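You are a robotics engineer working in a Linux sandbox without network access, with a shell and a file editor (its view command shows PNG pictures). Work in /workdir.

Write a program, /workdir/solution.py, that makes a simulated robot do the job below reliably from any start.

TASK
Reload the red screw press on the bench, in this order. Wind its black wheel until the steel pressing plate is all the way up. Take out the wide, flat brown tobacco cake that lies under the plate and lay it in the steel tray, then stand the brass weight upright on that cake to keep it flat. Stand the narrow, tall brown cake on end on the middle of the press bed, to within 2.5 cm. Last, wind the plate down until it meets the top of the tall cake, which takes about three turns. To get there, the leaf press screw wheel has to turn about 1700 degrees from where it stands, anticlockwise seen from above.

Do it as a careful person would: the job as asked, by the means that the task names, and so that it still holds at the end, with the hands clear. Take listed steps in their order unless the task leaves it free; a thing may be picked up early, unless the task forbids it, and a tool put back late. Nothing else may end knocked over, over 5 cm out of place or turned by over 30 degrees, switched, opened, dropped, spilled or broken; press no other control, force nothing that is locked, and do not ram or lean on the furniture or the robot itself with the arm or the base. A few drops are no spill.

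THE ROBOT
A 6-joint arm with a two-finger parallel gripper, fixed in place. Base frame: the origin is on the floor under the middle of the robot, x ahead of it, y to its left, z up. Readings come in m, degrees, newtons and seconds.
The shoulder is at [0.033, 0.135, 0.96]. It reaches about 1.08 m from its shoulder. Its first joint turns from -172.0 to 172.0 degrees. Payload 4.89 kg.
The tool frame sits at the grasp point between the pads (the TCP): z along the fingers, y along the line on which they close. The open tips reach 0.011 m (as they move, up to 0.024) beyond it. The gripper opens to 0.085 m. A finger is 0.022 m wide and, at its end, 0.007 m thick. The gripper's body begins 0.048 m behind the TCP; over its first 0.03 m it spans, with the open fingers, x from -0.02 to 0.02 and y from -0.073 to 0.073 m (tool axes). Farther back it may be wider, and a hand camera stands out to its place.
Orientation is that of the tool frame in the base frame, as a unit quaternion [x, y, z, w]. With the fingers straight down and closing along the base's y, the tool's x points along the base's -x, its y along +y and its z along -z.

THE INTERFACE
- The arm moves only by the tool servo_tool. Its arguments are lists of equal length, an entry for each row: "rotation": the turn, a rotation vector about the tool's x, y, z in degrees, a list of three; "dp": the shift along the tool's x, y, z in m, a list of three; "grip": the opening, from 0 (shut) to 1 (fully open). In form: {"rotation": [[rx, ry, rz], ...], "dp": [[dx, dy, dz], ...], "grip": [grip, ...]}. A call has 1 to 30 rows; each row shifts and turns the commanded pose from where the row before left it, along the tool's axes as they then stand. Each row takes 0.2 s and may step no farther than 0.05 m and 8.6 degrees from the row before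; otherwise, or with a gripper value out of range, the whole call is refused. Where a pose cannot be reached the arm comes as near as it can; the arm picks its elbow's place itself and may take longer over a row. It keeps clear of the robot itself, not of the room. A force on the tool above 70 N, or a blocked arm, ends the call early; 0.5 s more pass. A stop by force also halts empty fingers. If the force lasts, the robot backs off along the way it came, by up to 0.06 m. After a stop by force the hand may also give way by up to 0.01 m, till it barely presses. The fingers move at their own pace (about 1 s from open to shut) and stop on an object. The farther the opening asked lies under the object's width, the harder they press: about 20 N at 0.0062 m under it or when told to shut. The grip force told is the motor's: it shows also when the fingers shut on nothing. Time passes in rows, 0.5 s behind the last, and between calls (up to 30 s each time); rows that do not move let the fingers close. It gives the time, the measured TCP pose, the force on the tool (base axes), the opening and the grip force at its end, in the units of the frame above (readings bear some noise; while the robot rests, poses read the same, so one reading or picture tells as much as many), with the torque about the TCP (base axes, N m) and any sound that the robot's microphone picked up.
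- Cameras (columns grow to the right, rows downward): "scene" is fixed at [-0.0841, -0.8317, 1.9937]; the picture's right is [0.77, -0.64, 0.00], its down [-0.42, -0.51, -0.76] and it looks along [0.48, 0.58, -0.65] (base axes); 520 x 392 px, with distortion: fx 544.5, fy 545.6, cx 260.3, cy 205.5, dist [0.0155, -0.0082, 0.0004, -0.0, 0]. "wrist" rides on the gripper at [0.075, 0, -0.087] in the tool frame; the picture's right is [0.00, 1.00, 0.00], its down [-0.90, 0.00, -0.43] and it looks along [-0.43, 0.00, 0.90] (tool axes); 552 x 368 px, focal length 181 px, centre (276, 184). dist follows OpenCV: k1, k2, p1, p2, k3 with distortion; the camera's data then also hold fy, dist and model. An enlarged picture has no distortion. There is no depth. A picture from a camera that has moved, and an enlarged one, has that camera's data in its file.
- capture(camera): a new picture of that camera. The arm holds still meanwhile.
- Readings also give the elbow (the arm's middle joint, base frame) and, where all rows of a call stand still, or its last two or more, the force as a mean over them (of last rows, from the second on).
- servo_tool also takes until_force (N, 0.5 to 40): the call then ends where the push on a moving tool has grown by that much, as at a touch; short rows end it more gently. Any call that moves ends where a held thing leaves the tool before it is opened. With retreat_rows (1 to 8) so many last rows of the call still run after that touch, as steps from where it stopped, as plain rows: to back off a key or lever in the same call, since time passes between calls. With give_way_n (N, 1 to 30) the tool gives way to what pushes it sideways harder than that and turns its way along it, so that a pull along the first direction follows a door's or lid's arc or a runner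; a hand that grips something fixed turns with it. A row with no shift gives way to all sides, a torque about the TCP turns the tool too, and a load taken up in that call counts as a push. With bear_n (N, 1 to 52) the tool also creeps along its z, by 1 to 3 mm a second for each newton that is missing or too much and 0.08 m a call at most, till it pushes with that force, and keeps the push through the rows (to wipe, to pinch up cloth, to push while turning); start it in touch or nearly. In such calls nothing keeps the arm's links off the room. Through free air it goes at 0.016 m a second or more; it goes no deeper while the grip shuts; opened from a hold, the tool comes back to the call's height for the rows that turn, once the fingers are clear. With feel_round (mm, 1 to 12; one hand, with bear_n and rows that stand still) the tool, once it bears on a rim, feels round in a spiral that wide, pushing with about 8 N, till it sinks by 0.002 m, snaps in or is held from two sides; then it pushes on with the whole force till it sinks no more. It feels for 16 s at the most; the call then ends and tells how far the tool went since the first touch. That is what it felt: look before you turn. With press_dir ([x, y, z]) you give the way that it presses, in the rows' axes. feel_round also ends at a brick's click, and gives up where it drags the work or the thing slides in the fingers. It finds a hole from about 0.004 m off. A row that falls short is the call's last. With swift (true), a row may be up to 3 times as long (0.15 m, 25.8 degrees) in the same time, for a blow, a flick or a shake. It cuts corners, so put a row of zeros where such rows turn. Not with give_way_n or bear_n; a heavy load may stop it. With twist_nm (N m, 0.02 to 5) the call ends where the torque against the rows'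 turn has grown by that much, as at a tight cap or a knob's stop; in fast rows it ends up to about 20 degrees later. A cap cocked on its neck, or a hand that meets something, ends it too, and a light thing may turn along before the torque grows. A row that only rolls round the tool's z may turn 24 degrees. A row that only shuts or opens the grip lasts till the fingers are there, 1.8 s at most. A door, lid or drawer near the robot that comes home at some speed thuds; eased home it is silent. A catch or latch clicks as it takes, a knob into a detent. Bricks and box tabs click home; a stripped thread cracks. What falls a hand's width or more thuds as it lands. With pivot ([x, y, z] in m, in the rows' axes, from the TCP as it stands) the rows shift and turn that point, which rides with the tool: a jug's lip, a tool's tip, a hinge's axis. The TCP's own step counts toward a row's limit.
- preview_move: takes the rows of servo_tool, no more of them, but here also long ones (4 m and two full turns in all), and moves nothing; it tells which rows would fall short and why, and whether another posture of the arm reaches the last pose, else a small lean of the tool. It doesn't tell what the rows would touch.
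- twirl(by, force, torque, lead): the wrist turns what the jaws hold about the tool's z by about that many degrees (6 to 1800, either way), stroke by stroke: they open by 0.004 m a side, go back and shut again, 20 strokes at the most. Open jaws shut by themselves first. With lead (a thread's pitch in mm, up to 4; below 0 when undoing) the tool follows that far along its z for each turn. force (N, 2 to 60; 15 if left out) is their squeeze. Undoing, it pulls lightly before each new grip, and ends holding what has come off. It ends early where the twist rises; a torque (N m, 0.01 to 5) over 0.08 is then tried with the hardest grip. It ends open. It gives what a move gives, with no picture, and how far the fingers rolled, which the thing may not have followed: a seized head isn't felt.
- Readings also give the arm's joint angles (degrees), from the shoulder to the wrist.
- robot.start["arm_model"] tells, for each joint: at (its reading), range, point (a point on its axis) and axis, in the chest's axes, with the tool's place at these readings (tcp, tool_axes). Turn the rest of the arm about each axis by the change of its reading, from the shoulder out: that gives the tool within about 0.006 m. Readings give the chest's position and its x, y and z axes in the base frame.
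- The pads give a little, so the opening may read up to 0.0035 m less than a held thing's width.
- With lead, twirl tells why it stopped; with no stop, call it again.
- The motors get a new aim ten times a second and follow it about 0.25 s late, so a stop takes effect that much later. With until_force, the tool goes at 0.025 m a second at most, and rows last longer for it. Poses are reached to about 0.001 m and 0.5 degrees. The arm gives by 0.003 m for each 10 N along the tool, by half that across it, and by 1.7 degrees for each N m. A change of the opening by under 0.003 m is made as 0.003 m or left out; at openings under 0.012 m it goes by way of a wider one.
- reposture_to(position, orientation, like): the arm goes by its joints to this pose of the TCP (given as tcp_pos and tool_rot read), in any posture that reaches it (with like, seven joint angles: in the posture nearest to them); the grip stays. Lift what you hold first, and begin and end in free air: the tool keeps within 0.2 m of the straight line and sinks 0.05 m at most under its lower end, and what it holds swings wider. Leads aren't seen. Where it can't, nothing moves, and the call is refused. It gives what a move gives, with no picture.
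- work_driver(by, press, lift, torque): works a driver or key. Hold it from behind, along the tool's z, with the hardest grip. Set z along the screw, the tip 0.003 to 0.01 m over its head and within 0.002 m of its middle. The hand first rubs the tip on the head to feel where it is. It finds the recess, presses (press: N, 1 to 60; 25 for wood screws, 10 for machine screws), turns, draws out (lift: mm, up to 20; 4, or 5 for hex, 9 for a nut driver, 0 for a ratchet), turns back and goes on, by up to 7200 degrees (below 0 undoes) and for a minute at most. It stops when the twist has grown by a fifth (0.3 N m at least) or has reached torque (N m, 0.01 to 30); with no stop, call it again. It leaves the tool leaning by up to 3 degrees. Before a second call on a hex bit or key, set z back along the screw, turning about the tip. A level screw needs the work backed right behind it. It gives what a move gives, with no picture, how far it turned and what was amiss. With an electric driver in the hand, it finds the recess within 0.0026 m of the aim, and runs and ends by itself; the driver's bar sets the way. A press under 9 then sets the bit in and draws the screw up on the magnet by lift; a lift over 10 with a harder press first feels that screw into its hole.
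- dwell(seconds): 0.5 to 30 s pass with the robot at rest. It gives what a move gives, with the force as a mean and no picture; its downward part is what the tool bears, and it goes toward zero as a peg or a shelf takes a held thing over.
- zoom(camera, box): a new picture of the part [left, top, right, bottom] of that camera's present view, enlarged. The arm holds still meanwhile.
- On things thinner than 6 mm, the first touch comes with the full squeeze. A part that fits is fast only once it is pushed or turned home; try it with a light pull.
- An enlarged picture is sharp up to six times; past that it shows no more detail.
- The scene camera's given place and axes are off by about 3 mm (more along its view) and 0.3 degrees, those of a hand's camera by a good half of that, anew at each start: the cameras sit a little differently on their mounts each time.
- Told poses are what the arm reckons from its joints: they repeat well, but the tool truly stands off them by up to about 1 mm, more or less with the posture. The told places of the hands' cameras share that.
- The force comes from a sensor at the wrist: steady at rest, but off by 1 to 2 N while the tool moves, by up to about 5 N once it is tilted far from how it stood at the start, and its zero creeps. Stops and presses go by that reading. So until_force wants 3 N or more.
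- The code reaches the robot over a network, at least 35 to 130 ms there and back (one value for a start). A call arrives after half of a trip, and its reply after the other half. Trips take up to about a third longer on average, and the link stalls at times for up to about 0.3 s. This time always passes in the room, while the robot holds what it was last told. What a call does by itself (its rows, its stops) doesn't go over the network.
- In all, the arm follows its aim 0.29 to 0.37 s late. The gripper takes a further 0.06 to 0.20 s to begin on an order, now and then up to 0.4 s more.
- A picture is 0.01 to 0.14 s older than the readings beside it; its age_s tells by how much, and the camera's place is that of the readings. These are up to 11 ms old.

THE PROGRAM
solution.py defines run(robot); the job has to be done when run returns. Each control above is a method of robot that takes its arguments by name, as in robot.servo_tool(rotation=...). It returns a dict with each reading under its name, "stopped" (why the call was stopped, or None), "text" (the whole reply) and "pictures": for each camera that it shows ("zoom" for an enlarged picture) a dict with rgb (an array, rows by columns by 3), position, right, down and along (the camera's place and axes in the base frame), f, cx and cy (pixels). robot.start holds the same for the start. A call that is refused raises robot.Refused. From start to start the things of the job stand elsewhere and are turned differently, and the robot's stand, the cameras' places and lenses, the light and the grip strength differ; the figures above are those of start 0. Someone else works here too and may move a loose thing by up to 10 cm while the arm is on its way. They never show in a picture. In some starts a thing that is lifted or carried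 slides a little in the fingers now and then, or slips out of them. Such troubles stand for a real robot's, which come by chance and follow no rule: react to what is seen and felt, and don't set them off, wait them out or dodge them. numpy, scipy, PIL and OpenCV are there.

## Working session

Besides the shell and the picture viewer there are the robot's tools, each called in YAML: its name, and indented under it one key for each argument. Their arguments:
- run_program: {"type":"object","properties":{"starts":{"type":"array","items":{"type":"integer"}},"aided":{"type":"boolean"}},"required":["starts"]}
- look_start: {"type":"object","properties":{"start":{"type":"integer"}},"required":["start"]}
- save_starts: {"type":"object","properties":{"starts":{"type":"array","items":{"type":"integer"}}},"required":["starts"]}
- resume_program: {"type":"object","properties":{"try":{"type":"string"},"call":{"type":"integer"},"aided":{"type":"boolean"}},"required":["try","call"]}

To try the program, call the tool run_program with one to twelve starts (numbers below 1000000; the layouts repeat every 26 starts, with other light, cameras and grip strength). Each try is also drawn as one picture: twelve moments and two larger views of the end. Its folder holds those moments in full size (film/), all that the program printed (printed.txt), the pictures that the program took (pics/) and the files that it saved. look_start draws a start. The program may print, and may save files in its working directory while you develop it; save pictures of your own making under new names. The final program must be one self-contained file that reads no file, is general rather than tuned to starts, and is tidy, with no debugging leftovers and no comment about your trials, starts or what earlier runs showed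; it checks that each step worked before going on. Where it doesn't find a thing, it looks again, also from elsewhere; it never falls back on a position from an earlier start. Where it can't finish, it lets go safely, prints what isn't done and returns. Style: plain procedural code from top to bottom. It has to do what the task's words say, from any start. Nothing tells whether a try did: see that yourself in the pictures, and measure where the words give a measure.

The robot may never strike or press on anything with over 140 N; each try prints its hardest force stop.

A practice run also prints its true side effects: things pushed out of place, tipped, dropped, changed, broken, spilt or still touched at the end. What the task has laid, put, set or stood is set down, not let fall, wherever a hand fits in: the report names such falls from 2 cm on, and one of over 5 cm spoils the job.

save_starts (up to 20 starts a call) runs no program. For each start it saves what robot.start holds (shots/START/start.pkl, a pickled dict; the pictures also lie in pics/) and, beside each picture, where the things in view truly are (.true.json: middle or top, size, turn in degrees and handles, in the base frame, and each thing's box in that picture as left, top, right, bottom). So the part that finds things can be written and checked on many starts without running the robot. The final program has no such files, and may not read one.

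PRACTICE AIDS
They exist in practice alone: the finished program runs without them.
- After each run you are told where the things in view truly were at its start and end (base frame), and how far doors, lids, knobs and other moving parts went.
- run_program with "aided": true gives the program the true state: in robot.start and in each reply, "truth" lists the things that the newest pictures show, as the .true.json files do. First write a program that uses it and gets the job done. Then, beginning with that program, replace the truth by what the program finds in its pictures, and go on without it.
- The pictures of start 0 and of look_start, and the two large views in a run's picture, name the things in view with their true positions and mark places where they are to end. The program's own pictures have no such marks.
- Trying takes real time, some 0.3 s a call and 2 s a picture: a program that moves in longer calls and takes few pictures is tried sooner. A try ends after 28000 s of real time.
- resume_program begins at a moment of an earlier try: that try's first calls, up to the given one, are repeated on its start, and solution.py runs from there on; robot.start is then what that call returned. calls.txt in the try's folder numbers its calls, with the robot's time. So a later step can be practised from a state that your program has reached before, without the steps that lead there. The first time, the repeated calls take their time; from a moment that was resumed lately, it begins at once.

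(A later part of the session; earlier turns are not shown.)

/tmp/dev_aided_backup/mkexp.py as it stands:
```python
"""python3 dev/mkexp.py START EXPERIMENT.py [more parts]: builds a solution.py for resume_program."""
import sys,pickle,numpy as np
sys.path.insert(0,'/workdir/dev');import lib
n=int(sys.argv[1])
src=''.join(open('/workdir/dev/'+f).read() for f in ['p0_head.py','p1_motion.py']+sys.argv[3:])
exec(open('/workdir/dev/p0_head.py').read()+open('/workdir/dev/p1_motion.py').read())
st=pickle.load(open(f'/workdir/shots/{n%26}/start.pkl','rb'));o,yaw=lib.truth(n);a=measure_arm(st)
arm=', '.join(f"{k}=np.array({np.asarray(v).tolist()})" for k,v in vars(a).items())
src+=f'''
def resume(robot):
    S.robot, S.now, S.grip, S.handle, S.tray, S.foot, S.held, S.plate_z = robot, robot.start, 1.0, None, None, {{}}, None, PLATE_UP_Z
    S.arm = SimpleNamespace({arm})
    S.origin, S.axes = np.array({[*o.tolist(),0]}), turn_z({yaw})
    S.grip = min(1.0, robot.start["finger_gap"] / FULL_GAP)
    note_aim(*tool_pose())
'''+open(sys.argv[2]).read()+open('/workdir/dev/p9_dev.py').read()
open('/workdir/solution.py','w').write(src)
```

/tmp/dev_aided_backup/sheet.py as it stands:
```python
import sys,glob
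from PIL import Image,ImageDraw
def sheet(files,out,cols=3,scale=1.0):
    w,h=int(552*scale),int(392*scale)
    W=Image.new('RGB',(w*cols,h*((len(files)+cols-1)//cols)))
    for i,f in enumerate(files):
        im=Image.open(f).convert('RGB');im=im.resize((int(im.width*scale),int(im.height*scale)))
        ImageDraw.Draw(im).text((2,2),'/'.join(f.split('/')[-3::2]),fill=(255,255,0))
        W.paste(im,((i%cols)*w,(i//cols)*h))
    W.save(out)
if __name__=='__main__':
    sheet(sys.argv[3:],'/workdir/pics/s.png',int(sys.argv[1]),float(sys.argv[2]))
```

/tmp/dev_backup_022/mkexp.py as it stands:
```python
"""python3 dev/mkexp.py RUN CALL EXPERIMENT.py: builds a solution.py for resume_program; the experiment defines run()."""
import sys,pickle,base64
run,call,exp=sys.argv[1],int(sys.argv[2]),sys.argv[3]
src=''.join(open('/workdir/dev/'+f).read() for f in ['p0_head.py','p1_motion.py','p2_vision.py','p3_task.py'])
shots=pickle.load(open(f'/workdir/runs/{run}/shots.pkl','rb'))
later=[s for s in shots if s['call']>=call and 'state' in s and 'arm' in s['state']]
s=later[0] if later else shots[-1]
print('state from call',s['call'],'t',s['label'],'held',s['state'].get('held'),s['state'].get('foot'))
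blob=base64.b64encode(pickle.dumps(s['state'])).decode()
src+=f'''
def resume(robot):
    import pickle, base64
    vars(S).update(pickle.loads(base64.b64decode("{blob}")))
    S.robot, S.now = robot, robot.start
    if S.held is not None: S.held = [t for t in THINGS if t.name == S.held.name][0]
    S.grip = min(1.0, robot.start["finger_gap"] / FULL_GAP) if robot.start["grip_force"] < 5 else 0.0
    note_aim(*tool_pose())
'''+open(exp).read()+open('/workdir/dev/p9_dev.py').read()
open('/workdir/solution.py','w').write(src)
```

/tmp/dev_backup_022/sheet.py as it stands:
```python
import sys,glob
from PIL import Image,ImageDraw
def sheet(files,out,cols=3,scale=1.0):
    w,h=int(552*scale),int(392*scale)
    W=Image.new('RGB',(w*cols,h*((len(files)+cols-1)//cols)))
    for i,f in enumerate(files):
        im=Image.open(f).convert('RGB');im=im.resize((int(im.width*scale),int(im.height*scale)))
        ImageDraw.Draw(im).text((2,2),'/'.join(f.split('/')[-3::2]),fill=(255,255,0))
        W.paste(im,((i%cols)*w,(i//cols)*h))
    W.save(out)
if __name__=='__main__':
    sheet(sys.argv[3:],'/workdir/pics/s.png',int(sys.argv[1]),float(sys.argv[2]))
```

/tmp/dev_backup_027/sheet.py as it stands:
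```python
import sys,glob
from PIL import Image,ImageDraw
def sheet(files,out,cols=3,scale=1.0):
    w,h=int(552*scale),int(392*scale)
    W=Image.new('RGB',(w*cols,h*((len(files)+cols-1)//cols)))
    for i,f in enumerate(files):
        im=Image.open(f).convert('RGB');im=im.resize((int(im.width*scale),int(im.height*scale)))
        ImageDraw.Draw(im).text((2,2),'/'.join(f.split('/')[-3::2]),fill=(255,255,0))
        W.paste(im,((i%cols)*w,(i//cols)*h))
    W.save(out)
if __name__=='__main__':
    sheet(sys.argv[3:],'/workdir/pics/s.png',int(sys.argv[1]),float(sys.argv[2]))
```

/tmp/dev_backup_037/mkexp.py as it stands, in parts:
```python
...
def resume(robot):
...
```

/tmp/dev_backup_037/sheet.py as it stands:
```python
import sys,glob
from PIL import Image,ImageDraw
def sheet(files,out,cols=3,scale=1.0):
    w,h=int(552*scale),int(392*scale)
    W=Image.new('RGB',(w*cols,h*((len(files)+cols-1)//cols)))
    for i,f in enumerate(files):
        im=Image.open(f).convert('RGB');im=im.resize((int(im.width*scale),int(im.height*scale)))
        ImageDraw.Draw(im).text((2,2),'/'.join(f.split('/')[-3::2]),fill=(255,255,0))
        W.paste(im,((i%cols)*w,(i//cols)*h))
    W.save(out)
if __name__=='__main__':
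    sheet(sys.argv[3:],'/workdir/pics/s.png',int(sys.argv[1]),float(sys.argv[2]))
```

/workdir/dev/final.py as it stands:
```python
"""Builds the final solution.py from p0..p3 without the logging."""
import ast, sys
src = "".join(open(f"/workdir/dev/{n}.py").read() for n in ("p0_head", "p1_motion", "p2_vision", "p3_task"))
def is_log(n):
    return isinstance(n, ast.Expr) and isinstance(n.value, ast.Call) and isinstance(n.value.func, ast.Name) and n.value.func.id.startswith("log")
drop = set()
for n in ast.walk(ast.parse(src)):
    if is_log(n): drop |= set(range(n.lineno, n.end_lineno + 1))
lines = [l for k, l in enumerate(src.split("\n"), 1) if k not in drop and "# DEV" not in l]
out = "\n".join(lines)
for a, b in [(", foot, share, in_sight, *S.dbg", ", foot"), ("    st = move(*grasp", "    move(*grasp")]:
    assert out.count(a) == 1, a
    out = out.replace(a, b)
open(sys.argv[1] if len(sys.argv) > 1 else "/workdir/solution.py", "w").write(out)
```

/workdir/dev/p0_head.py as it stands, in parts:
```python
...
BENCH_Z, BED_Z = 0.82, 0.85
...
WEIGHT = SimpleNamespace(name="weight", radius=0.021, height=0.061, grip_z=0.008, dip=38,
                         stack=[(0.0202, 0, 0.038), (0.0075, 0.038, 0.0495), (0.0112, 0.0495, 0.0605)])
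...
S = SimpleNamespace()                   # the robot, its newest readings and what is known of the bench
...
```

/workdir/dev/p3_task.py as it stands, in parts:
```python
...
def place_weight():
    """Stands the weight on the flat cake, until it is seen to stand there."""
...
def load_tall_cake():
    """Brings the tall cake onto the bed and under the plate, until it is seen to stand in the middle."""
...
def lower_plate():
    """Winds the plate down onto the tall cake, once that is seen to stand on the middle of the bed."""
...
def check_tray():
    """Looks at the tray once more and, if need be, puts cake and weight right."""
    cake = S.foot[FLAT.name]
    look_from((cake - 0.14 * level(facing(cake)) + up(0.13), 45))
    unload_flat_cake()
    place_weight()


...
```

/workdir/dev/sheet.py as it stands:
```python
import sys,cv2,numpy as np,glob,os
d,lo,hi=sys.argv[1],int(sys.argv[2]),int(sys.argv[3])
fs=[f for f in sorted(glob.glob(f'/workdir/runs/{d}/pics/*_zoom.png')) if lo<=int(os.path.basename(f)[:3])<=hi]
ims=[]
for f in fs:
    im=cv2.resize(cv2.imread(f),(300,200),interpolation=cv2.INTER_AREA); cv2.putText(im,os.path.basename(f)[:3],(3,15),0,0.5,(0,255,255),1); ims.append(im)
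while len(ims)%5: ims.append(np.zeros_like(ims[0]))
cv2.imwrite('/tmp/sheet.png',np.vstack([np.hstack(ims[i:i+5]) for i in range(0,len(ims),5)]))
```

```bash
cd /workdir; grep -nE "seen|tray|press " runs/042_start275/log.txt | cut -c1-150 | sed -n 1,60p; sed -n 8,22p runs/042_start237/log.txt | cut -c1-150; cat > dev/x14.py <<'EOF'

def run(robot):
    resume(robot)
    S.foot[WEIGHT.name] = np.array([-0.22, -0.15, BENCH_Z])
    S.mishaps[WEIGHT.name] = 2
    place_weight(); load_tall_cake(); lower_plate(); check_tray()
    print("reloaded")
EOF
python3 dev/mkexp.py 040_start223 84 dev/x14.py
```

```text
4:[11.1] press [ 0.2286  0.4382 -0.4   ] 0.76
5:[17.1]   tray [-0.035 -0.266 -0.173] 1.00 1.00 True
7:[17.1]   seen tall cake [-0.221  0.016  0.82 ] [ 1.    1.   -0.07  0.22] err [0.4 0.8 0. ]
8:[17.1]   seen weight [-0.23  -0.132  0.82 ] [ 1.    1.   -0.47  0.48] err [1.2 3.1 0. ]
10:[20.2] press [ 0.5857 -1.24   -0.0308] 1.00
25:[82.0] press [-0.2578  0.1098 -0.0554] 1.00
26:[82.0] STEP lay the flat cake in the tray
27:[85.9]   tray [-0.036 -0.265  0.039] 1.00 0.98 True
28:[85.9]   seen flat cake [-0.005 -0.002  0.85 ] [ 1.    0.64 -0.08  0.24] err [-3.7  2.2  0. ]
29:[85.9]   seen tall cake [-0.221  0.017  0.82 ] [ 1.    1.   -0.07  0.21] err [0.4 0.8 0. ]
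30:[85.9]   seen weight [-0.23  -0.131  0.82 ] [ 1.    1.   -0.46  0.46] err [1.1 3.1 0. ]
32:[89.0]   seen flat cake [-0.001 -0.001  0.85 ] [ 1.    0.5  -0.13  0.33] err [0.1 3.4 0. ]
35:[91.8]   seen flat cake [-0.025  0.054  0.85 ] [ 1.    0.44 -0.12  0.3 ] err [0.4 1.4 0. ]
37:[93.5]   seen flat cake [-0.026  0.055  0.85 ] [ 1.    0.75 -0.11  0.27] err [-0.4  2.8  0. ]
38:[95.0]   seen flat cake [-0.025  0.055  0.85 ] [ 1.    0.69 -0.12  0.26] err [0.7 2.9 0. ]
43:[109.7]   seen flat cake [-0.06   0.003  0.85 ] [ 1.    1.   -0.11  0.26] err [-0.9  3.1  0. ]
45:[111.9]   seen flat cake [-0.06   0.003  0.85 ] [ 1.    0.77 -0.13  0.23] err [-0.5  2.8  0. ]
46:[113.4]   seen flat cake [-0.059  0.003  0.85 ] [ 1.    0.72 -0.14  0.24] err [0.3 2.9 0. ]
50:[124.6]   tray [-0.036 -0.27   0.082] 0.81 0.94 True
54:[140.8]   seen flat cake [-0.056 -0.267  0.824] [ 1.    1.   -0.09  0.22] err [0.2 2.9 0. ]
57:[143.5]   tray [-0.036 -0.265  0.036] 1.00 0.97 True
58:[143.5]   seen flat cake [-0.061 -0.262  0.824] [ 1.    1.   -0.06  0.19] err [-4.6  8.2  0. ] BAD
59:[143.5]   seen tall cake [-0.221  0.017  0.82 ] [ 1.    1.   -0.07  0.22] err [0.5 1.2 0. ]
60:[143.5]   seen weight [-0.23 -0.13  0.82] [ 1.    1.   -0.46  0.47] err [1.  3.4 0. ]
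62:[148.1]   seen weight [-0.232 -0.131  0.82 ] [ 1.    1.   -0.49  0.48] err [-0.6  2.9  0. ]
63:[150.0]   seen weight [-0.232 -0.131  0.82 ] [ 1.    1.   -0.49  0.47] err [-0.5  2.7  0. ]
68:[159.5]   tray [-0.036 -0.27  -0.372] 0.75 0.94 True
69:[159.5]   seen flat cake [-0.059 -0.266  0.824] [ 1.    0.77 -0.1   0.24] err [-2.7  3.7  0. ]
73:[173.1]   seen weight [-0.061 -0.262  0.848] [ 0.94  1.   -0.47  0.47] err [-0.8  3.8  0. ]
75:[175.8]   tray [-0.036 -0.265  0.246] 1.00 0.95 True
76:[175.8]   seen flat cake [-0.057 -0.265  0.824] [ 1.    0.47 -0.07  0.2 ] err [-0.7  5.1  0. ]
77:[175.8]   seen tall cake [-0.221  0.017  0.82 ] [ 1.    1.   -0.07  0.22] err [0.3 1.3 0. ]
78:[175.8]   seen weight [-0.067 -0.256  0.848] [ 1.    1.   -0.45  0.46] err [-6.1  9.9  0. ] BAD
80:[182.6]   seen tall cake [-0.222  0.019  0.82 ] [ 1.    1.   -0.09  0.26] err [-0.8  2.8  0. ]
81:[184.1]   seen tall cake [-0.222  0.019  0.82 ] [ 1.    1.   -0.09  0.26] err [-0.4  2.9  0. ]
88:[205.3]   seen tall cake [-0.061  0.002  0.85 ] [ 1.    0.89 -0.11  0.26] err [-1.1  3.1  0. ]
90:[207.2]   seen tall cake [-0.062  0.002  0.85 ] [ 1.    1.   -0.15  0.29] err [-1.4  3.1  0. ]
91:[208.7]   seen tall cake [-0.061  0.002  0.85 ] [ 1.    1.   -0.14  0.28] err [-1.1  3.   0. ]
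96:[223.1]   seen tall cake [-0.001  0.004  0.85 ] [ 1.    0.31 -0.09  0.3 ] err [-0.2  3.2  0. ]
98:[226.7]   seen tall cake [-0.004  0.004  0.85 ] [ 1.    0.64 -0.13  0.36] err [-3.   3.5  0. ]
100:[227.8] press [ 0.1537 -0.5694  0.0186] 1.00
115:[285.4] press [0.2687 0.1792 0.0521] 1.00
116:[285.4] STEP check the tray
117:[289.7]   seen flat cake [-0.058 -0.265  0.824] [ 1.    0.47 -0.1   0.23] err [-0.8  4.7  0. ]
118:[289.7]   seen weight [-0.065 -0.261  0.848] [ 0.98  1.   -0.48  0.46] err [-3.3  4.1  0. ]
119:The press is reloaded.
[18.5]   seen tall cake [-0.218  0.019  0.82 ] [ 1.    1.   -0.07  0.22] err [-1.3 -0.   0. ]
[18.5]   seen weight [-0.227 -0.132  0.82 ] [ 1.    1.   -0.47  0.48] err [-1.2 -1.1  0. ]
[21.5]   plate 0.8804999999999982 err 0.5
[21.5] press [-0.0334  0.5052  0.0258] 1.00
[24.4]   handle 9.168726360197232 err -0.8
[34.5] turn 80.0 wheel 1622.4 Ft 5.0 Fr -1.9 False 0.0176 42.9
[38.0] turn 240.0 wheel 1463.6 Ft 7.0 Fr 3.2 False 0.018 42.2
[43.8] turn 540.0 wheel 1162.9 Ft 4.6 Fr -5.9 False 0.018 43.1
   call 19 servo_tool STOP stopped in row 11: the held thing left the tool; the commanded pose is now the measured one [-0.6, 3.3, 0.8]
[47.2] turn 668.0 wheel 1032.2 Ft -0.1 Fr 0.1 True 0.0176 41.9
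[51.8] released 1032.2
[54.2]   plate 0.8974999999999963 err 0.8
[54.2] press [ 0.3888 -0.2594 -0.1504] 1.00
[59.1]   handle -41.97609837053487 err 0.2
[69.0] turn 80.0 wheel 953.0 Ft 5.9 Fr 1.5 False 0.0173 42.7
state from call 84 t 0.0 held None {'tall cake': array([-0.2207611 ,  0.01951235,  0.82      ]), 'flat cake': array([-0.05287255, -0.2676388 ,  0.824     ])}
```

resume_program:
  try: "040_start223"
  call: 84
  aided: true

```text
start 223: the program ran to its end; ended at 375 s after 107 calls; force stops 0; side effects: none; picture: runs/043_start223/film.png
truly, at the start (base frame, m): leaf press screw wheel middle [0.394, 0.651, 1.119], turned to 1700.0 degrees (shut 0.0, open 2240.0); parts tray top [0.559, 0.431, 0.824], turned -135.0 degrees; test weight middle [0.318, 0.389, 0.851], turned 135.0 degrees; pressed tobacco cake middle [0.219, 0.502, 0.842], turned 135.0 degrees
truly, at the end (base frame, m): leaf press screw wheel middle [0.394, 0.635, 1.119], turned to 1094.5 degrees (shut 0.0, open 2240.0); pressed tobacco cake middle [0.544, 0.418, 0.836], turned 142.0 degrees; parts tray top [0.559, 0.431, 0.824], turned -135.0 degrees; test weight middle [0.542, 0.417, 0.879], turned 50.0 degrees; parts tray middle [0.559, 0.431, 0.835], turned -135.0 degrees; gloves drawer middle [0.35, 0.491, 0.701], slid to 0.0 (shut 0.0, open 0.348); leaf press platen middle [0.389, 0.643, 0.912], slid to 0.0274 (shut 0.0, open 0.056); leaf conditioner door middle [0.679, 0.083, 0.993], turned to 0.0 degrees (shut 0.0, open 110.0)
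truly, parts that move: leaf press screw wheel turns from 0 (shut) to 2240 (open) degrees: 1700 at the start, -0 to 1700 on the way, 1094.5 at the end; leaf press platen slides from 0 (shut) to 56 (open) mm: 0 at the start, 0 to 27.5 on the way, 27.4 at the end; gloves drawer slides from 0 (shut) to 348 (open) mm: 0 at the start, 0 to 0 on the way, 0 at the end; leaf conditioner door turns from 0 (shut) to 110 (open) degrees: 0 at the start, 0 to 0 on the way, 0 at the end; tags drawer slides from 0 (shut) to 348 (open) mm: 0 at the start, 0 to 0 on the way, 0 at the end; leaf press needle turns from 0 (shut) to 180 (open) degrees: -0 at the start, -0 to -0 on the way, -0 at the end
reloaded t 375.1 calls 107
```

```bash
cd /workdir; grep -c REACH runs/043_start223/log.txt; python3 dev/final.py; cp solution.py /tmp/final.py; python3 -m py_compile solution.py; awk 'length>120{print FNR": "length}' solution.py; grep -cE "truth|log\(\"|DEV" solution.py; md5sum solution.py; cp -r dev /tmp/dev_backup_043
```

```text
0
0
f19aeeff42601f3db108efd6e4765763  solution.py
```

run_program:
  starts: [232,233,301,315,320,343,357,376,384,413,427,442]

```text
start 232: the program ran to its end; ended at 278 s after 159 calls; force stops 0; side effects: none; picture: runs/044_start232/film.png
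truly, at the start (base frame, m): leaf press screw wheel middle [0.686, -0.359, 1.119], turned to 1700.0 degrees (shut 0.0, open 2240.0); parts tray top [0.467, -0.523, 0.824], turned 135.0 degrees; test weight middle [0.424, -0.283, 0.851], turned 45.0 degrees; pressed tobacco cake middle [0.537, -0.184, 0.842], turned 45.0 degrees
truly, at the end (base frame, m): leaf press screw wheel middle [0.671, -0.358, 1.119], turned to 1094.6 degrees (shut 0.0, open 2240.0); pressed tobacco cake middle [0.454, -0.512, 0.836], turned 33.0 degrees; parts tray top [0.467, -0.523, 0.824], turned 135.0 degrees; test weight middle [0.452, -0.512, 0.879], turned 41.0 degrees; parts tray middle [0.467, -0.523, 0.835], turned 135.0 degrees; gloves drawer middle [0.527, -0.314, 0.701], slid to 0.0 (shut 0.0, open 0.348); leaf press platen middle [0.679, -0.354, 0.912], slid to 0.0274 (shut 0.0, open 0.056); leaf conditioner door middle [0.119, -0.644, 0.993], turned to 0.0 degrees (shut 0.0, open 110.0)
truly, parts that move: leaf press screw wheel turns from 0 (shut) to 2240 (open) degrees: 1700 at the start, -0 to 1700.9 on the way, 1094.6 at the end; leaf press needle turns from 0 (shut) to 180 (open) degrees: -0 at the start, -0 to -0 on the way, -0 at the end; leaf press platen slides from 0 (shut) to 56 (open) mm: 42.5 at the start, 0 to 42.5 on the way, 27.4 at the end; gloves drawer slides from 0 (shut) to 348 (open) mm: 0 at the start, 0 to 0 on the way, 0 at the end; leaf conditioner door turns from 0 (shut) to 110 (open) degrees: 0 at the start, 0 to 0 on the way, 0 at the end; tags drawer slides from 0 (shut) to 348 (open) mm: 0 at the start, 0 to 0 on the way, 0 at the end
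The press is reloaded.

start 233: the program ran to its end; ended at 278 s after 149 calls; force stops 0; side effects: none; picture: runs/044_start233/film.png
truly, at the start (base frame, m): leaf press screw wheel middle [0.324, 0.722, 1.119], turned to 1700.0 degrees (shut 0.0, open 2240.0); parts tray top [0.488, 0.502, 0.824], turned -135.0 degrees; test weight middle [0.247, 0.46, 0.851], turned 135.0 degrees; pressed tobacco cake middle [0.148, 0.573, 0.842], turned 135.0 degrees
truly, at the end (base frame, m): leaf press screw wheel middle [0.323, 0.706, 1.119], turned to 1094.6 degrees (shut 0.0, open 2240.0); pressed tobacco cake middle [0.477, 0.488, 0.836], turned 136.0 degrees; parts tray top [0.488, 0.502, 0.824], turned -135.0 degrees; test weight middle [0.478, 0.488, 0.879], turned 93.0 degrees; parts tray middle [0.488, 0.502, 0.835], turned -135.0 degrees; leaf conditioner door middle [0.609, 0.154, 0.993], turned to 0.0 degrees (shut 0.0, open 110.0); gloves drawer middle [0.279, 0.562, 0.701], slid to 0.0 (shut 0.0, open 0.348); leaf press platen middle [0.318, 0.714, 0.912], slid to 0.0274 (shut 0.0, open 0.056)
truly, parts that move: leaf press screw wheel turns from 0 (shut) to 2240 (open) degrees: 1700 at the start, -0 to 1700.3 on the way, 1094.6 at the end; leaf press needle turns from 0 (shut) to 180 (open) degrees: -0 at the start, -0 to -0 on the way, -0 at the end; leaf press platen slides from 0 (shut) to 56 (open) mm: 42.5 at the start, 0 to 42.5 on the way, 27.4 at the end; gloves drawer slides from 0 (shut) to 348 (open) mm: 0 at the start, 0 to 0 on the way, 0 at the end; leaf conditioner door turns from 0 (shut) to 110 (open) degrees: 0 at the start, 0 to 0 on the way, 0 at the end; tags drawer slides from 0 (shut) to 348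 (open) mm: 0 at the start, 0 to 0 on the way, 0 at the end
The press is reloaded.

start 301: the program ran to its end; ended at 302 s after 164 calls; force stops 0; side effects: none; picture: runs/044_start301/film.png
truly, at the start (base frame, m): leaf press screw wheel middle [0.394, 0.651, 1.119], turned to 1700.0 degrees (shut 0.0, open 2240.0); parts tray top [0.559, 0.431, 0.824], turned -135.0 degrees; test weight middle [0.318, 0.389, 0.851], turned 135.0 degrees; pressed tobacco cake middle [0.219, 0.502, 0.842], turned 135.0 degrees
truly, at the end (base frame, m): leaf press screw wheel middle [0.394, 0.635, 1.119], turned to 1094.5 degrees (shut 0.0, open 2240.0); pressed tobacco cake middle [0.547, 0.417, 0.836], turned 125.0 degrees; test weight middle [0.547, 0.414, 0.879], turned 87.0 degrees; parts tray middle [0.559, 0.431, 0.835], turned -135.0 degrees; gloves drawer middle [0.35, 0.491, 0.701], slid to 0.0 (shut 0.0, open 0.348); leaf press platen middle [0.389, 0.643, 0.912], slid to 0.0274 (shut 0.0, open 0.056); leaf conditioner door middle [0.679, 0.083, 0.993], turned to 0.0 degrees (shut 0.0, open 110.0)
truly, parts that move: leaf press screw wheel turns from 0 (shut) to 2240 (open) degrees: 1700 at the start, -0 to 1700.9 on the way, 1094.5 at the end; leaf press platen slides from 0 (shut) to 56 (open) mm: 42.5 at the start, 0 to 42.5 on the way, 27.4 at the end; leaf press needle turns from 0 (shut) to 180 (open) degrees: -0 at the start, -0 to -0 on the way, -0 at the end; gloves drawer slides from 0 (shut) to 348 (open) mm: 0 at the start, 0 to 0 on the way, 0 at the end; leaf conditioner door turns from 0 (shut) to 110 (open) degrees: 0 at the start, 0 to 0 on the way, 0 at the end
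The press is reloaded.

start 315: the program ran to its end; ended at 303 s after 159 calls; force stops 0; side effects: none; picture: runs/044_start315/film.png
truly, at the start (base frame, m): leaf press screw wheel middle [0.739, 0.332, 1.119], turned to 1700.0 degrees (shut 0.0, open 2240.0); parts tray top [0.7, 0.06, 0.824], turned 180.0 degrees; test weight middle [0.5, 0.2, 0.851], turned 90.0 degrees; pressed tobacco cake middle [0.51, 0.35, 0.842], turned 90.0 degrees; leaf conditioner door middle [0.539, -0.271, 0.993], turned to 0.0 degrees (shut 0.0, open 110.0)
truly, at the end (base frame, m): leaf press screw wheel middle [0.728, 0.321, 1.119], turned to 1094.6 degrees (shut 0.0, open 2240.0); pressed tobacco cake middle [0.681, 0.057, 0.836], turned 86.0 degrees; parts tray top [0.7, 0.06, 0.824], turned -180.0 degrees; test weight middle [0.679, 0.056, 0.879], turned 51.0 degrees; parts tray middle [0.7, 0.06, 0.835], turned -180.0 degrees; leaf conditioner door middle [0.539, -0.271, 0.993], turned to 0.0 degrees (shut 0.0, open 110.0); gloves drawer middle [0.595, 0.25, 0.701], slid to 0.0 (shut 0.0, open 0.348); leaf press platen middle [0.73, 0.33, 0.912], slid to 0.0274 (shut 0.0, open 0.056)
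truly, parts that move: leaf press screw wheel turns from 0 (shut) to 2240 (open) degrees: 1700 at the start, -0 to 1701 on the way, 1094.6 at the end; leaf conditioner door turns from 0 (shut) to 110 (open) degrees: 0 at the start, 0 to 0 on the way, 0 at the end; leaf press needle turns from 0 (shut) to 180 (open) degrees: -0 at the start, -0 to -0 on the way, -0 at the end; leaf press platen slides from 0 (shut) to 56 (open) mm: 42.5 at the start, 0 to 42.5 on the way, 27.4 at the end; gloves drawer slides from 0 (shut) to 348 (open) mm: 0 at the start, 0 to 0 on the way, 0 at the end; tags drawer slides from 0 (shut) to 348 (open) mm: 0 at the start, 0 to 0 on the way, 0 at the end
The press is reloaded.

start 320: the program ran to its end; ended at 279 s after 153 calls; force stops 0; side effects: none; picture: runs/044_start320/film.png
truly, at the start (base frame, m): leaf press screw wheel middle [0.282, -0.789, 1.119], turned to 1700.0 degrees (shut 0.0, open 2240.0); pressed tobacco cake middle [0.28, -0.78, 0.862], turned 0.0 degrees; parts tray top [0.01, -0.75, 0.824], turned 90.0 degrees; test weight middle [0.15, -0.55, 0.851], turned 0.0 degrees; pressed tobacco cake middle [0.3, -0.56, 0.842], turned 0.0 degrees; leaf press bed top [0.28, -0.78, 0.85], turned 180.0 degrees
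truly, at the end (base frame, m): leaf press screw wheel middle [0.271, -0.778, 1.119], turned to 1094.6 degrees (shut 0.0, open 2240.0); pressed tobacco cake middle [0.007, -0.731, 0.836], turned -19.0 degrees; parts tray top [0.01, -0.75, 0.824], turned 90.0 degrees; test weight middle [0.006, -0.727, 0.879], turned -19.0 degrees; pressed tobacco cake middle [0.279, -0.781, 0.872], turned -15.0 degrees; leaf press bed top [0.28, -0.78, 0.85], turned 180.0 degrees; parts tray middle [0.01, -0.75, 0.835], turned 90.0 degrees; gloves drawer middle [0.2, -0.645, 0.701], slid to 0.0 (shut 0.0, open 0.348); leaf press platen middle [0.28, -0.78, 0.912], slid to 0.0274 (shut 0.0, open 0.056); leaf conditioner door middle [-0.321, -0.589, 0.993], turned to 0.0 degrees (shut 0.0, open 110.0)
truly, parts that move: leaf press screw wheel turns from 0 (shut) to 2240 (open) degrees: 1700 at the start, -0 to 1700.5 on the way, 1094.6 at the end; leaf press needle turns from 0 (shut) to 180 (open) degrees: -0 at the start, -0 to -0 on the way, -0 at the end; leaf press platen slides from 0 (shut) to 56 (open) mm: 42.5 at the start, 0 to 42.5 on the way, 27.4 at the end; gloves drawer slides from 0 (shut) to 348 (open) mm: 0 at the start, 0 to 0 on the way, 0 at the end; leaf conditioner door turns from 0 (shut) to 110 (open) degrees: 0 at the start, 0 to 0 on the way, 0 at the end; tags drawer slides from 0 (shut) to 348 (open) mm: 0 at the start, 0 to 0 on the way, 0 at the end
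The press is reloaded.

start 343: the program ran to its end; ended at 260 s after 140 calls; force stops 0; side effects: none; picture: runs/044_start343/film.png
truly, at the start (base frame, m): leaf press screw wheel middle [0.324, 0.722, 1.119], turned to 1700.0 degrees (shut 0.0, open 2240.0); parts tray top [0.488, 0.502, 0.824], turned -135.0 degrees; test weight middle [0.247, 0.46, 0.851], turned 135.0 degrees; pressed tobacco cake middle [0.148, 0.573, 0.842], turned 135.0 degrees
truly, at the end (base frame, m): leaf press screw wheel middle [0.323, 0.706, 1.119], turned to 1094.8 degrees (shut 0.0, open 2240.0); pressed tobacco cake middle [0.477, 0.491, 0.836], turned 112.0 degrees; parts tray top [0.488, 0.502, 0.824], turned -135.0 degrees; test weight middle [0.477, 0.492, 0.879], turned 93.0 degrees; parts tray middle [0.488, 0.502, 0.835], turned -135.0 degrees; leaf conditioner door middle [0.609, 0.154, 0.993], turned to 0.0 degrees (shut 0.0, open 110.0); gloves drawer middle [0.279, 0.562, 0.701], slid to 0.0 (shut 0.0, open 0.348); leaf press platen middle [0.318, 0.714, 0.912], slid to 0.0274 (shut 0.0, open 0.056)
truly, parts that move: leaf press screw wheel turns from 0 (shut) to 2240 (open) degrees: 1700 at the start, -0 to 1700.2 on the way, 1094.8 at the end; leaf press needle turns from 0 (shut) to 180 (open) degrees: -0 at the start, -0 to -0 on the way, -0 at the end; leaf press platen slides from 0 (shut) to 56 (open) mm: 42.5 at the start, 0 to 42.5 on the way, 27.4 at the end; gloves drawer slides from 0 (shut) to 348 (open) mm: 0 at the start, 0 to 0 on the way, 0 at the end; leaf conditioner door turns from 0 (shut) to 110 (open) degrees: 0 at the start, 0 to 0 on the way, 0 at the end; tags drawer slides from 0 (shut) to 348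 (open) mm: 0 at the start, 0 to 0 on the way, 0 at the end
The press is reloaded.

start 357: the program ran to its end; ended at 282 s after 150 calls; force stops 0; side effects: none; picture: runs/044_start357/film.png
truly, at the start (base frame, m): leaf press screw wheel middle [0.324, 0.722, 1.119], turned to 1700.0 degrees (shut 0.0, open 2240.0); parts tray top [0.488, 0.502, 0.824], turned -135.0 degrees; test weight middle [0.247, 0.46, 0.851], turned 135.0 degrees; pressed tobacco cake middle [0.148, 0.573, 0.842], turned 135.0 degrees; leaf press bed top [0.318, 0.714, 0.85], turned -45.0 degrees; leaf conditioner door middle [0.609, 0.154, 0.993], turned to 0.0 degrees (shut 0.0, open 110.0)
truly, at the end (base frame, m): leaf press screw wheel middle [0.323, 0.706, 1.119], turned to 1094.8 degrees (shut 0.0, open 2240.0); pressed tobacco cake middle [0.475, 0.489, 0.836], turned 135.0 degrees; parts tray top [0.488, 0.502, 0.824], turned -135.0 degrees; test weight middle [0.475, 0.488, 0.879], turned 93.0 degrees; parts tray middle [0.488, 0.502, 0.835], turned -135.0 degrees; leaf conditioner door middle [0.609, 0.154, 0.993], turned to 0.0 degrees (shut 0.0, open 110.0); gloves drawer middle [0.279, 0.562, 0.701], slid to 0.0 (shut 0.0, open 0.348); leaf press platen middle [0.318, 0.714, 0.912], slid to 0.0274 (shut 0.0, open 0.056)
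truly, parts that move: leaf press screw wheel turns from 0 (shut) to 2240 (open) degrees: 1700 at the start, -0 to 1700 on the way, 1094.8 at the end; leaf conditioner door turns from 0 (shut) to 110 (open) degrees: 0 at the start, 0 to 0 on the way, 0 at the end; leaf press needle turns from 0 (shut) to 180 (open) degrees: -0 at the start, -0 to -0 on the way, -0 at the end; leaf press platen slides from 0 (shut) to 56 (open) mm: 42.5 at the start, 0 to 42.5 on the way, 27.4 at the end; gloves drawer slides from 0 (shut) to 348 (open) mm: 0 at the start, 0 to 0 on the way, 0 at the end; tags drawer slides from 0 (shut) to 348 (open) mm: 0 at the start, 0 to 0 on the way, 0 at the end
The press is reloaded.

start 376: the program ran to its end; ended at 360 s after 195 calls; force stops 0; side effects: none; picture: runs/044_start376/film.png
truly, at the start (base frame, m): leaf press screw wheel middle [0.739, 0.332, 1.119], turned to 1700.0 degrees (shut 0.0, open 2240.0); parts tray top [0.7, 0.06, 0.824], turned -180.0 degrees; test weight middle [0.5, 0.2, 0.851], turned 90.0 degrees; pressed tobacco cake middle [0.51, 0.35, 0.842], turned 90.0 degrees
truly, at the end (base frame, m): leaf press screw wheel middle [0.728, 0.321, 1.119], turned to 1094.6 degrees (shut 0.0, open 2240.0); pressed tobacco cake middle [0.684, 0.062, 0.836], turned 89.0 degrees; parts tray top [0.7, 0.06, 0.824], turned -180.0 degrees; test weight middle [0.684, 0.065, 0.879], turned 13.0 degrees; parts tray middle [0.7, 0.06, 0.835], turned -180.0 degrees; gloves drawer middle [0.595, 0.25, 0.701], slid to 0.0 (shut 0.0, open 0.348); leaf conditioner door middle [0.539, -0.271, 0.993], turned to 0.0 degrees (shut 0.0, open 110.0); leaf press platen middle [0.73, 0.33, 0.912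], slid to 0.0274 (shut 0.0, open 0.056)
truly, parts that move: leaf press screw wheel turns from 0 (shut) to 2240 (open) degrees: 1700 at the start, -0 to 1700 on the way, 1094.6 at the end; leaf press needle turns from 0 (shut) to 180 (open) degrees: -0 at the start, -0 to -0 on the way, -0 at the end; leaf press platen slides from 0 (shut) to 56 (open) mm: 42.5 at the start, 0 to 42.5 on the way, 27.4 at the end; gloves drawer slides from 0 (shut) to 348 (open) mm: 0 at the start, 0 to 0 on the way, 0 at the end; leaf conditioner door turns from 0 (shut) to 110 (open) degrees: 0 at the start, 0 to 0 on the way, 0 at the end; tags drawer slides from 0 (shut) to 348 (open) mm: 0 at the start, 0 to 0 on the way, 0 at the end
The press is reloaded.

start 384: the program ran to its end; ended at 279 s after 156 calls; force stops 0; side effects: none; picture: runs/044_start384/film.png
truly, at the start (base frame, m): leaf press screw wheel middle [0.739, 0.332, 1.119], turned to 1700.0 degrees (shut 0.0, open 2240.0); parts tray top [0.7, 0.06, 0.824], turned 180.0 degrees; test weight middle [0.5, 0.2, 0.851], turned 90.0 degrees; pressed tobacco cake middle [0.51, 0.35, 0.842], turned 90.0 degrees
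truly, at the end (base frame, m): leaf press screw wheel middle [0.728, 0.321, 1.119], turned to 1094.6 degrees (shut 0.0, open 2240.0); pressed tobacco cake middle [0.682, 0.06, 0.836], turned 88.0 degrees; parts tray top [0.7, 0.06, 0.824], turned 180.0 degrees; test weight middle [0.682, 0.059, 0.879], turned 39.0 degrees; parts tray middle [0.7, 0.06, 0.835], turned 180.0 degrees; leaf conditioner door middle [0.539, -0.271, 0.993], turned to 0.0 degrees (shut 0.0, open 110.0); gloves drawer middle [0.595, 0.25, 0.701], slid to 0.0 (shut 0.0, open 0.348); leaf press platen middle [0.73, 0.33, 0.912], slid to 0.0274 (shut 0.0, open 0.056)
truly, parts that move: leaf press screw wheel turns from 0 (shut) to 2240 (open) degrees: 1700 at the start, -0 to 1700 on the way, 1094.6 at the end; leaf press needle turns from 0 (shut) to 180 (open) degrees: -0 at the start, -0 to -0 on the way, -0 at the end; leaf press platen slides from 0 (shut) to 56 (open) mm: 42.5 at the start, 0 to 42.5 on the way, 27.4 at the end; gloves drawer slides from 0 (shut) to 348 (open) mm: 0 at the start, 0 to 0 on the way, 0 at the end; leaf conditioner door turns from 0 (shut) to 110 (open) degrees: 0 at the start, 0 to 0 on the way, 0 at the end; tags drawer slides from 0 (shut) to 348 (open) mm: 0 at the start, 0 to 0 on the way, 0 at the end
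The press is reloaded.

start 413: the program ran to its end; ended at 296 s after 157 calls; force stops 0; side effects: none; picture: runs/044_start413/film.png
truly, at the start (base frame, m): leaf press screw wheel middle [0.282, -0.789, 1.119], turned to 1700.0 degrees (shut 0.0, open 2240.0); pressed tobacco cake middle [0.28, -0.78, 0.862], turned 0.0 degrees; parts tray top [0.01, -0.75, 0.824], turned 90.0 degrees; test weight middle [0.15, -0.55, 0.851], turned 0.0 degrees; pressed tobacco cake middle [0.3, -0.56, 0.842], turned 0.0 degrees; leaf press bed top [0.28, -0.78, 0.85], turned 180.0 degrees; leaf conditioner door middle [-0.321, -0.589, 0.993], turned to 0.0 degrees (shut 0.0, open 110.0)
truly, at the end (base frame, m): leaf press screw wheel middle [0.271, -0.778, 1.119], turned to 1094.6 degrees (shut 0.0, open 2240.0); pressed tobacco cake middle [0.01, -0.733, 0.836], turned -15.0 degrees; parts tray top [0.01, -0.75, 0.824], turned 90.0 degrees; test weight middle [0.011, -0.733, 0.879], turned -16.0 degrees; pressed tobacco cake middle [0.284, -0.781, 0.872], turned -14.0 degrees; leaf press bed top [0.28, -0.78, 0.85], turned 180.0 degrees; parts tray middle [0.01, -0.75, 0.835], turned 90.0 degrees; gloves drawer middle [0.2, -0.645, 0.701], slid to 0.0 (shut 0.0, open 0.348); leaf press platen middle [0.28, -0.78, 0.912], slid to 0.0274 (shut 0.0, open 0.056); leaf conditioner door middle [-0.321, -0.589, 0.993], turned to 0.0 degrees (shut 0.0, open 110.0)
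truly, parts that move: leaf press screw wheel turns from 0 (shut) to 2240 (open) degrees: 1700 at the start, -0 to 1700 on the way, 1094.6 at the end; leaf conditioner door turns from 0 (shut) to 110 (open) degrees: 0 at the start, 0 to 0 on the way, 0 at the end; leaf press needle turns from 0 (shut) to 180 (open) degrees: -0 at the start, -0 to -0 on the way, -0 at the end; leaf press platen slides from 0 (shut) to 56 (open) mm: 42.5 at the start, 0 to 42.5 on the way, 27.4 at the end; gloves drawer slides from 0 (shut) to 348 (open) mm: 0 at the start, 0 to 0 on the way, 0 at the end; tags drawer slides from 0 (shut) to 348 (open) mm: 0 at the start, 0 to 0 on the way, 0 at the end
The press is reloaded.

start 427: the program ran to its end; ended at 301 s after 162 calls; force stops 0; side effects: none; picture: runs/044_start427/film.png
truly, at the start (base frame, m): leaf press screw wheel middle [0.616, -0.43, 1.119], turned to 1700.0 degrees (shut 0.0, open 2240.0); parts tray top [0.396, -0.594, 0.824], turned 135.0 degrees; test weight middle [0.353, -0.354, 0.851], turned 45.0 degrees; pressed tobacco cake middle [0.467, -0.255, 0.842], turned 45.0 degrees; leaf conditioner door middle [0.048, -0.715, 0.993], turned to 0.0 degrees (shut 0.0, open 110.0)
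truly, at the end (base frame, m): leaf press screw wheel middle [0.6, -0.429, 1.119], turned to 1094.8 degrees (shut 0.0, open 2240.0); pressed tobacco cake middle [0.386, -0.579, 0.836], turned 32.0 degrees; test weight middle [0.387, -0.575, 0.879], turned 56.0 degrees; parts tray middle [0.396, -0.594, 0.835], turned 135.0 degrees; leaf press platen middle [0.608, -0.424, 0.912], slid to 0.0274 (shut 0.0, open 0.056); gloves drawer middle [0.456, -0.385, 0.701], slid to 0.0 (shut 0.0, open 0.348); leaf conditioner door middle [0.048, -0.715, 0.993], turned to 0.0 degrees (shut 0.0, open 110.0)
truly, parts that move: leaf press screw wheel turns from 0 (shut) to 2240 (open) degrees: 1700 at the start, -0 to 1700 on the way, 1094.8 at the end; leaf conditioner door turns from 0 (shut) to 110 (open) degrees: 0 at the start, 0 to 0 on the way, 0 at the end; leaf press needle turns from 0 (shut) to 180 (open) degrees: -0 at the start, -0 to -0 on the way, -0 at the end; leaf press platen slides from 0 (shut) to 56 (open) mm: 42.5 at the start, 0 to 42.5 on the way, 27.4 at the end; gloves drawer slides from 0 (shut) to 348 (open) mm: 0 at the start, 0 to 0 on the way, 0 at the end; tags drawer slides from 0 (shut) to 348 (open) mm: 0 at the start, 0 to 0 on the way, 0 at the end
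The press is reloaded.

start 442: the program ran to its end; ended at 294 s after 150 calls; force stops 0; side effects: none; picture: runs/044_start442/film.png
truly, at the start (base frame, m): leaf press screw wheel middle [0.789, -0.118, 1.119], turned to 1700.0 degrees (shut 0.0, open 2240.0); parts tray top [0.75, -0.39, 0.824], turned -180.0 degrees; test weight middle [0.55, -0.25, 0.851], turned 90.0 degrees; pressed tobacco cake middle [0.56, -0.1, 0.842], turned 90.0 degrees
truly, at the end (base frame, m): leaf press screw wheel middle [0.778, -0.129, 1.119], turned to 1092.9 degrees (shut 0.0, open 2240.0); pressed tobacco cake middle [0.733, -0.389, 0.836], turned 57.0 degrees; parts tray top [0.75, -0.39, 0.824], turned -180.0 degrees; test weight middle [0.734, -0.388, 0.879], turned 88.0 degrees; parts tray middle [0.75, -0.39, 0.835], turned -180.0 degrees; leaf press platen middle [0.78, -0.12, 0.912], slid to 0.0273 (shut 0.0, open 0.056); gloves drawer middle [0.645, -0.2, 0.701], slid to 0.0 (shut 0.0, open 0.348); leaf conditioner door middle [0.59, -0.721, 0.993], turned to 0.0 degrees (shut 0.0, open 110.0)
truly, parts that move: leaf press screw wheel turns from 0 (shut) to 2240 (open) degrees: 1700 at the start, -0 to 1700 on the way, 1092.9 at the end; leaf drying cabinet vent damper turns from 0 (shut) to 90 (open) degrees: -0 at the start, -0 to -0 on the way, -0 at the end; leaf press needle turns from 0 (shut) to 180 (open) degrees: -0 at the start, -0 to -0 on the way, -0 at the end; leaf press platen slides from 0 (shut) to 56 (open) mm: 42.5 at the start, 0 to 42.5 on the way, 27.3 at the end; gloves drawer slides from 0 (shut) to 348 (open) mm: 0 at the start, 0 to 0 on the way, 0 at the end; leaf conditioner door turns from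 0 (shut) to 110 (open) degrees: 0 at the start, 0 to 0 on the way, 0 at the end; tags drawer slides from 0 (shut) to 348 (open) mm: 0 at the start, 0 to 0 on the way, 0 at the end
The press is reloaded.
```

```bash
cd /workdir; python3 dev/tallcheck.py 039 219:0.608,-0.424,-45 220:0.73,0.33,0 221:0.679,-0.354,-45 222:0.78,-0.12,0 224:0.679,-0.283,-45 225:0.424,0.679,45 226:0.83,0.23,0 227:0.318,0.714,45 228:0.73,0.33,0 229:0.679,-0.354,-45 230:0.679,-0.283,-45; echo; python3 dev/tallcheck.py 044 232:0.679,-0.354,-45 233:0.318,0.714,45 301:0.389,0.643,45 315:0.73,0.33,0 320:0.28,-0.78,-90 343:0.318,0.714,45 357:0.318,0.714,45 376:0.73,0.33,0 384:0.73,0.33,0 413:0.28,-0.78,-90 427:0.608,-0.424,-45 442:0.78,-0.12,0; cp /tmp/sheet.png /tmp/tall.png; python3 dev/sheet.py 044_start376 62 200; python3 -c "
import cv2; a=cv2.imread('/tmp/sheet.png'); cv2.imwrite('/tmp/sheet.png',cv2.resize(a,None,fx=0.75,fy=0.75,interpolation=cv2.INTER_AREA))"
```

```text
219 184 off middle mm [-0.8  2.2] share 1.00
220 202 off middle mm [ 0.4 -5.3] share 1.00
221 181 off middle mm [-2.5 -0.5] share 1.00
222 180 off middle mm [-1.7  0.6] share 1.00
224 188 off middle mm [-2.6  3.4] share 1.00
225 178 off middle mm [-3.4 -2.4] share 1.00
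226 188 off middle mm [-1.  -4.8] share 1.00
227 187 off middle mm [-2.   0.5] share 1.00
228 196 off middle mm [-7.7  1. ] share 1.00
229 186 off middle mm [-2.4  7.8] share 1.00
230 187 off middle mm [-0.9 -1.1] share 1.00

232 187 off middle mm [-0.2 -4.6] share 1.00
233 180 off middle mm [ 0.6 -1.1] share 1.00
301 195 off middle mm [-4.7 -4.1] share 1.00
315 188 off middle mm [ 0.6 -4.6] share 1.00
320 179 off middle mm [-1.6 -1.8] share 1.00
343 166 off middle mm [2.1 1. ] share 1.00
357 179 off middle mm [-3.6  1. ] share 1.00
376 226 off middle mm [2.4 3.6] share 1.00
384 182 off middle mm [-4.3  0.9] share 1.00
413 187 off middle mm [-2.9  5.8] share 1.00
427 191 off middle mm [-0.4  8.5] share 1.00
442 180 off middle mm [0.1 3.9] share 1.00
```

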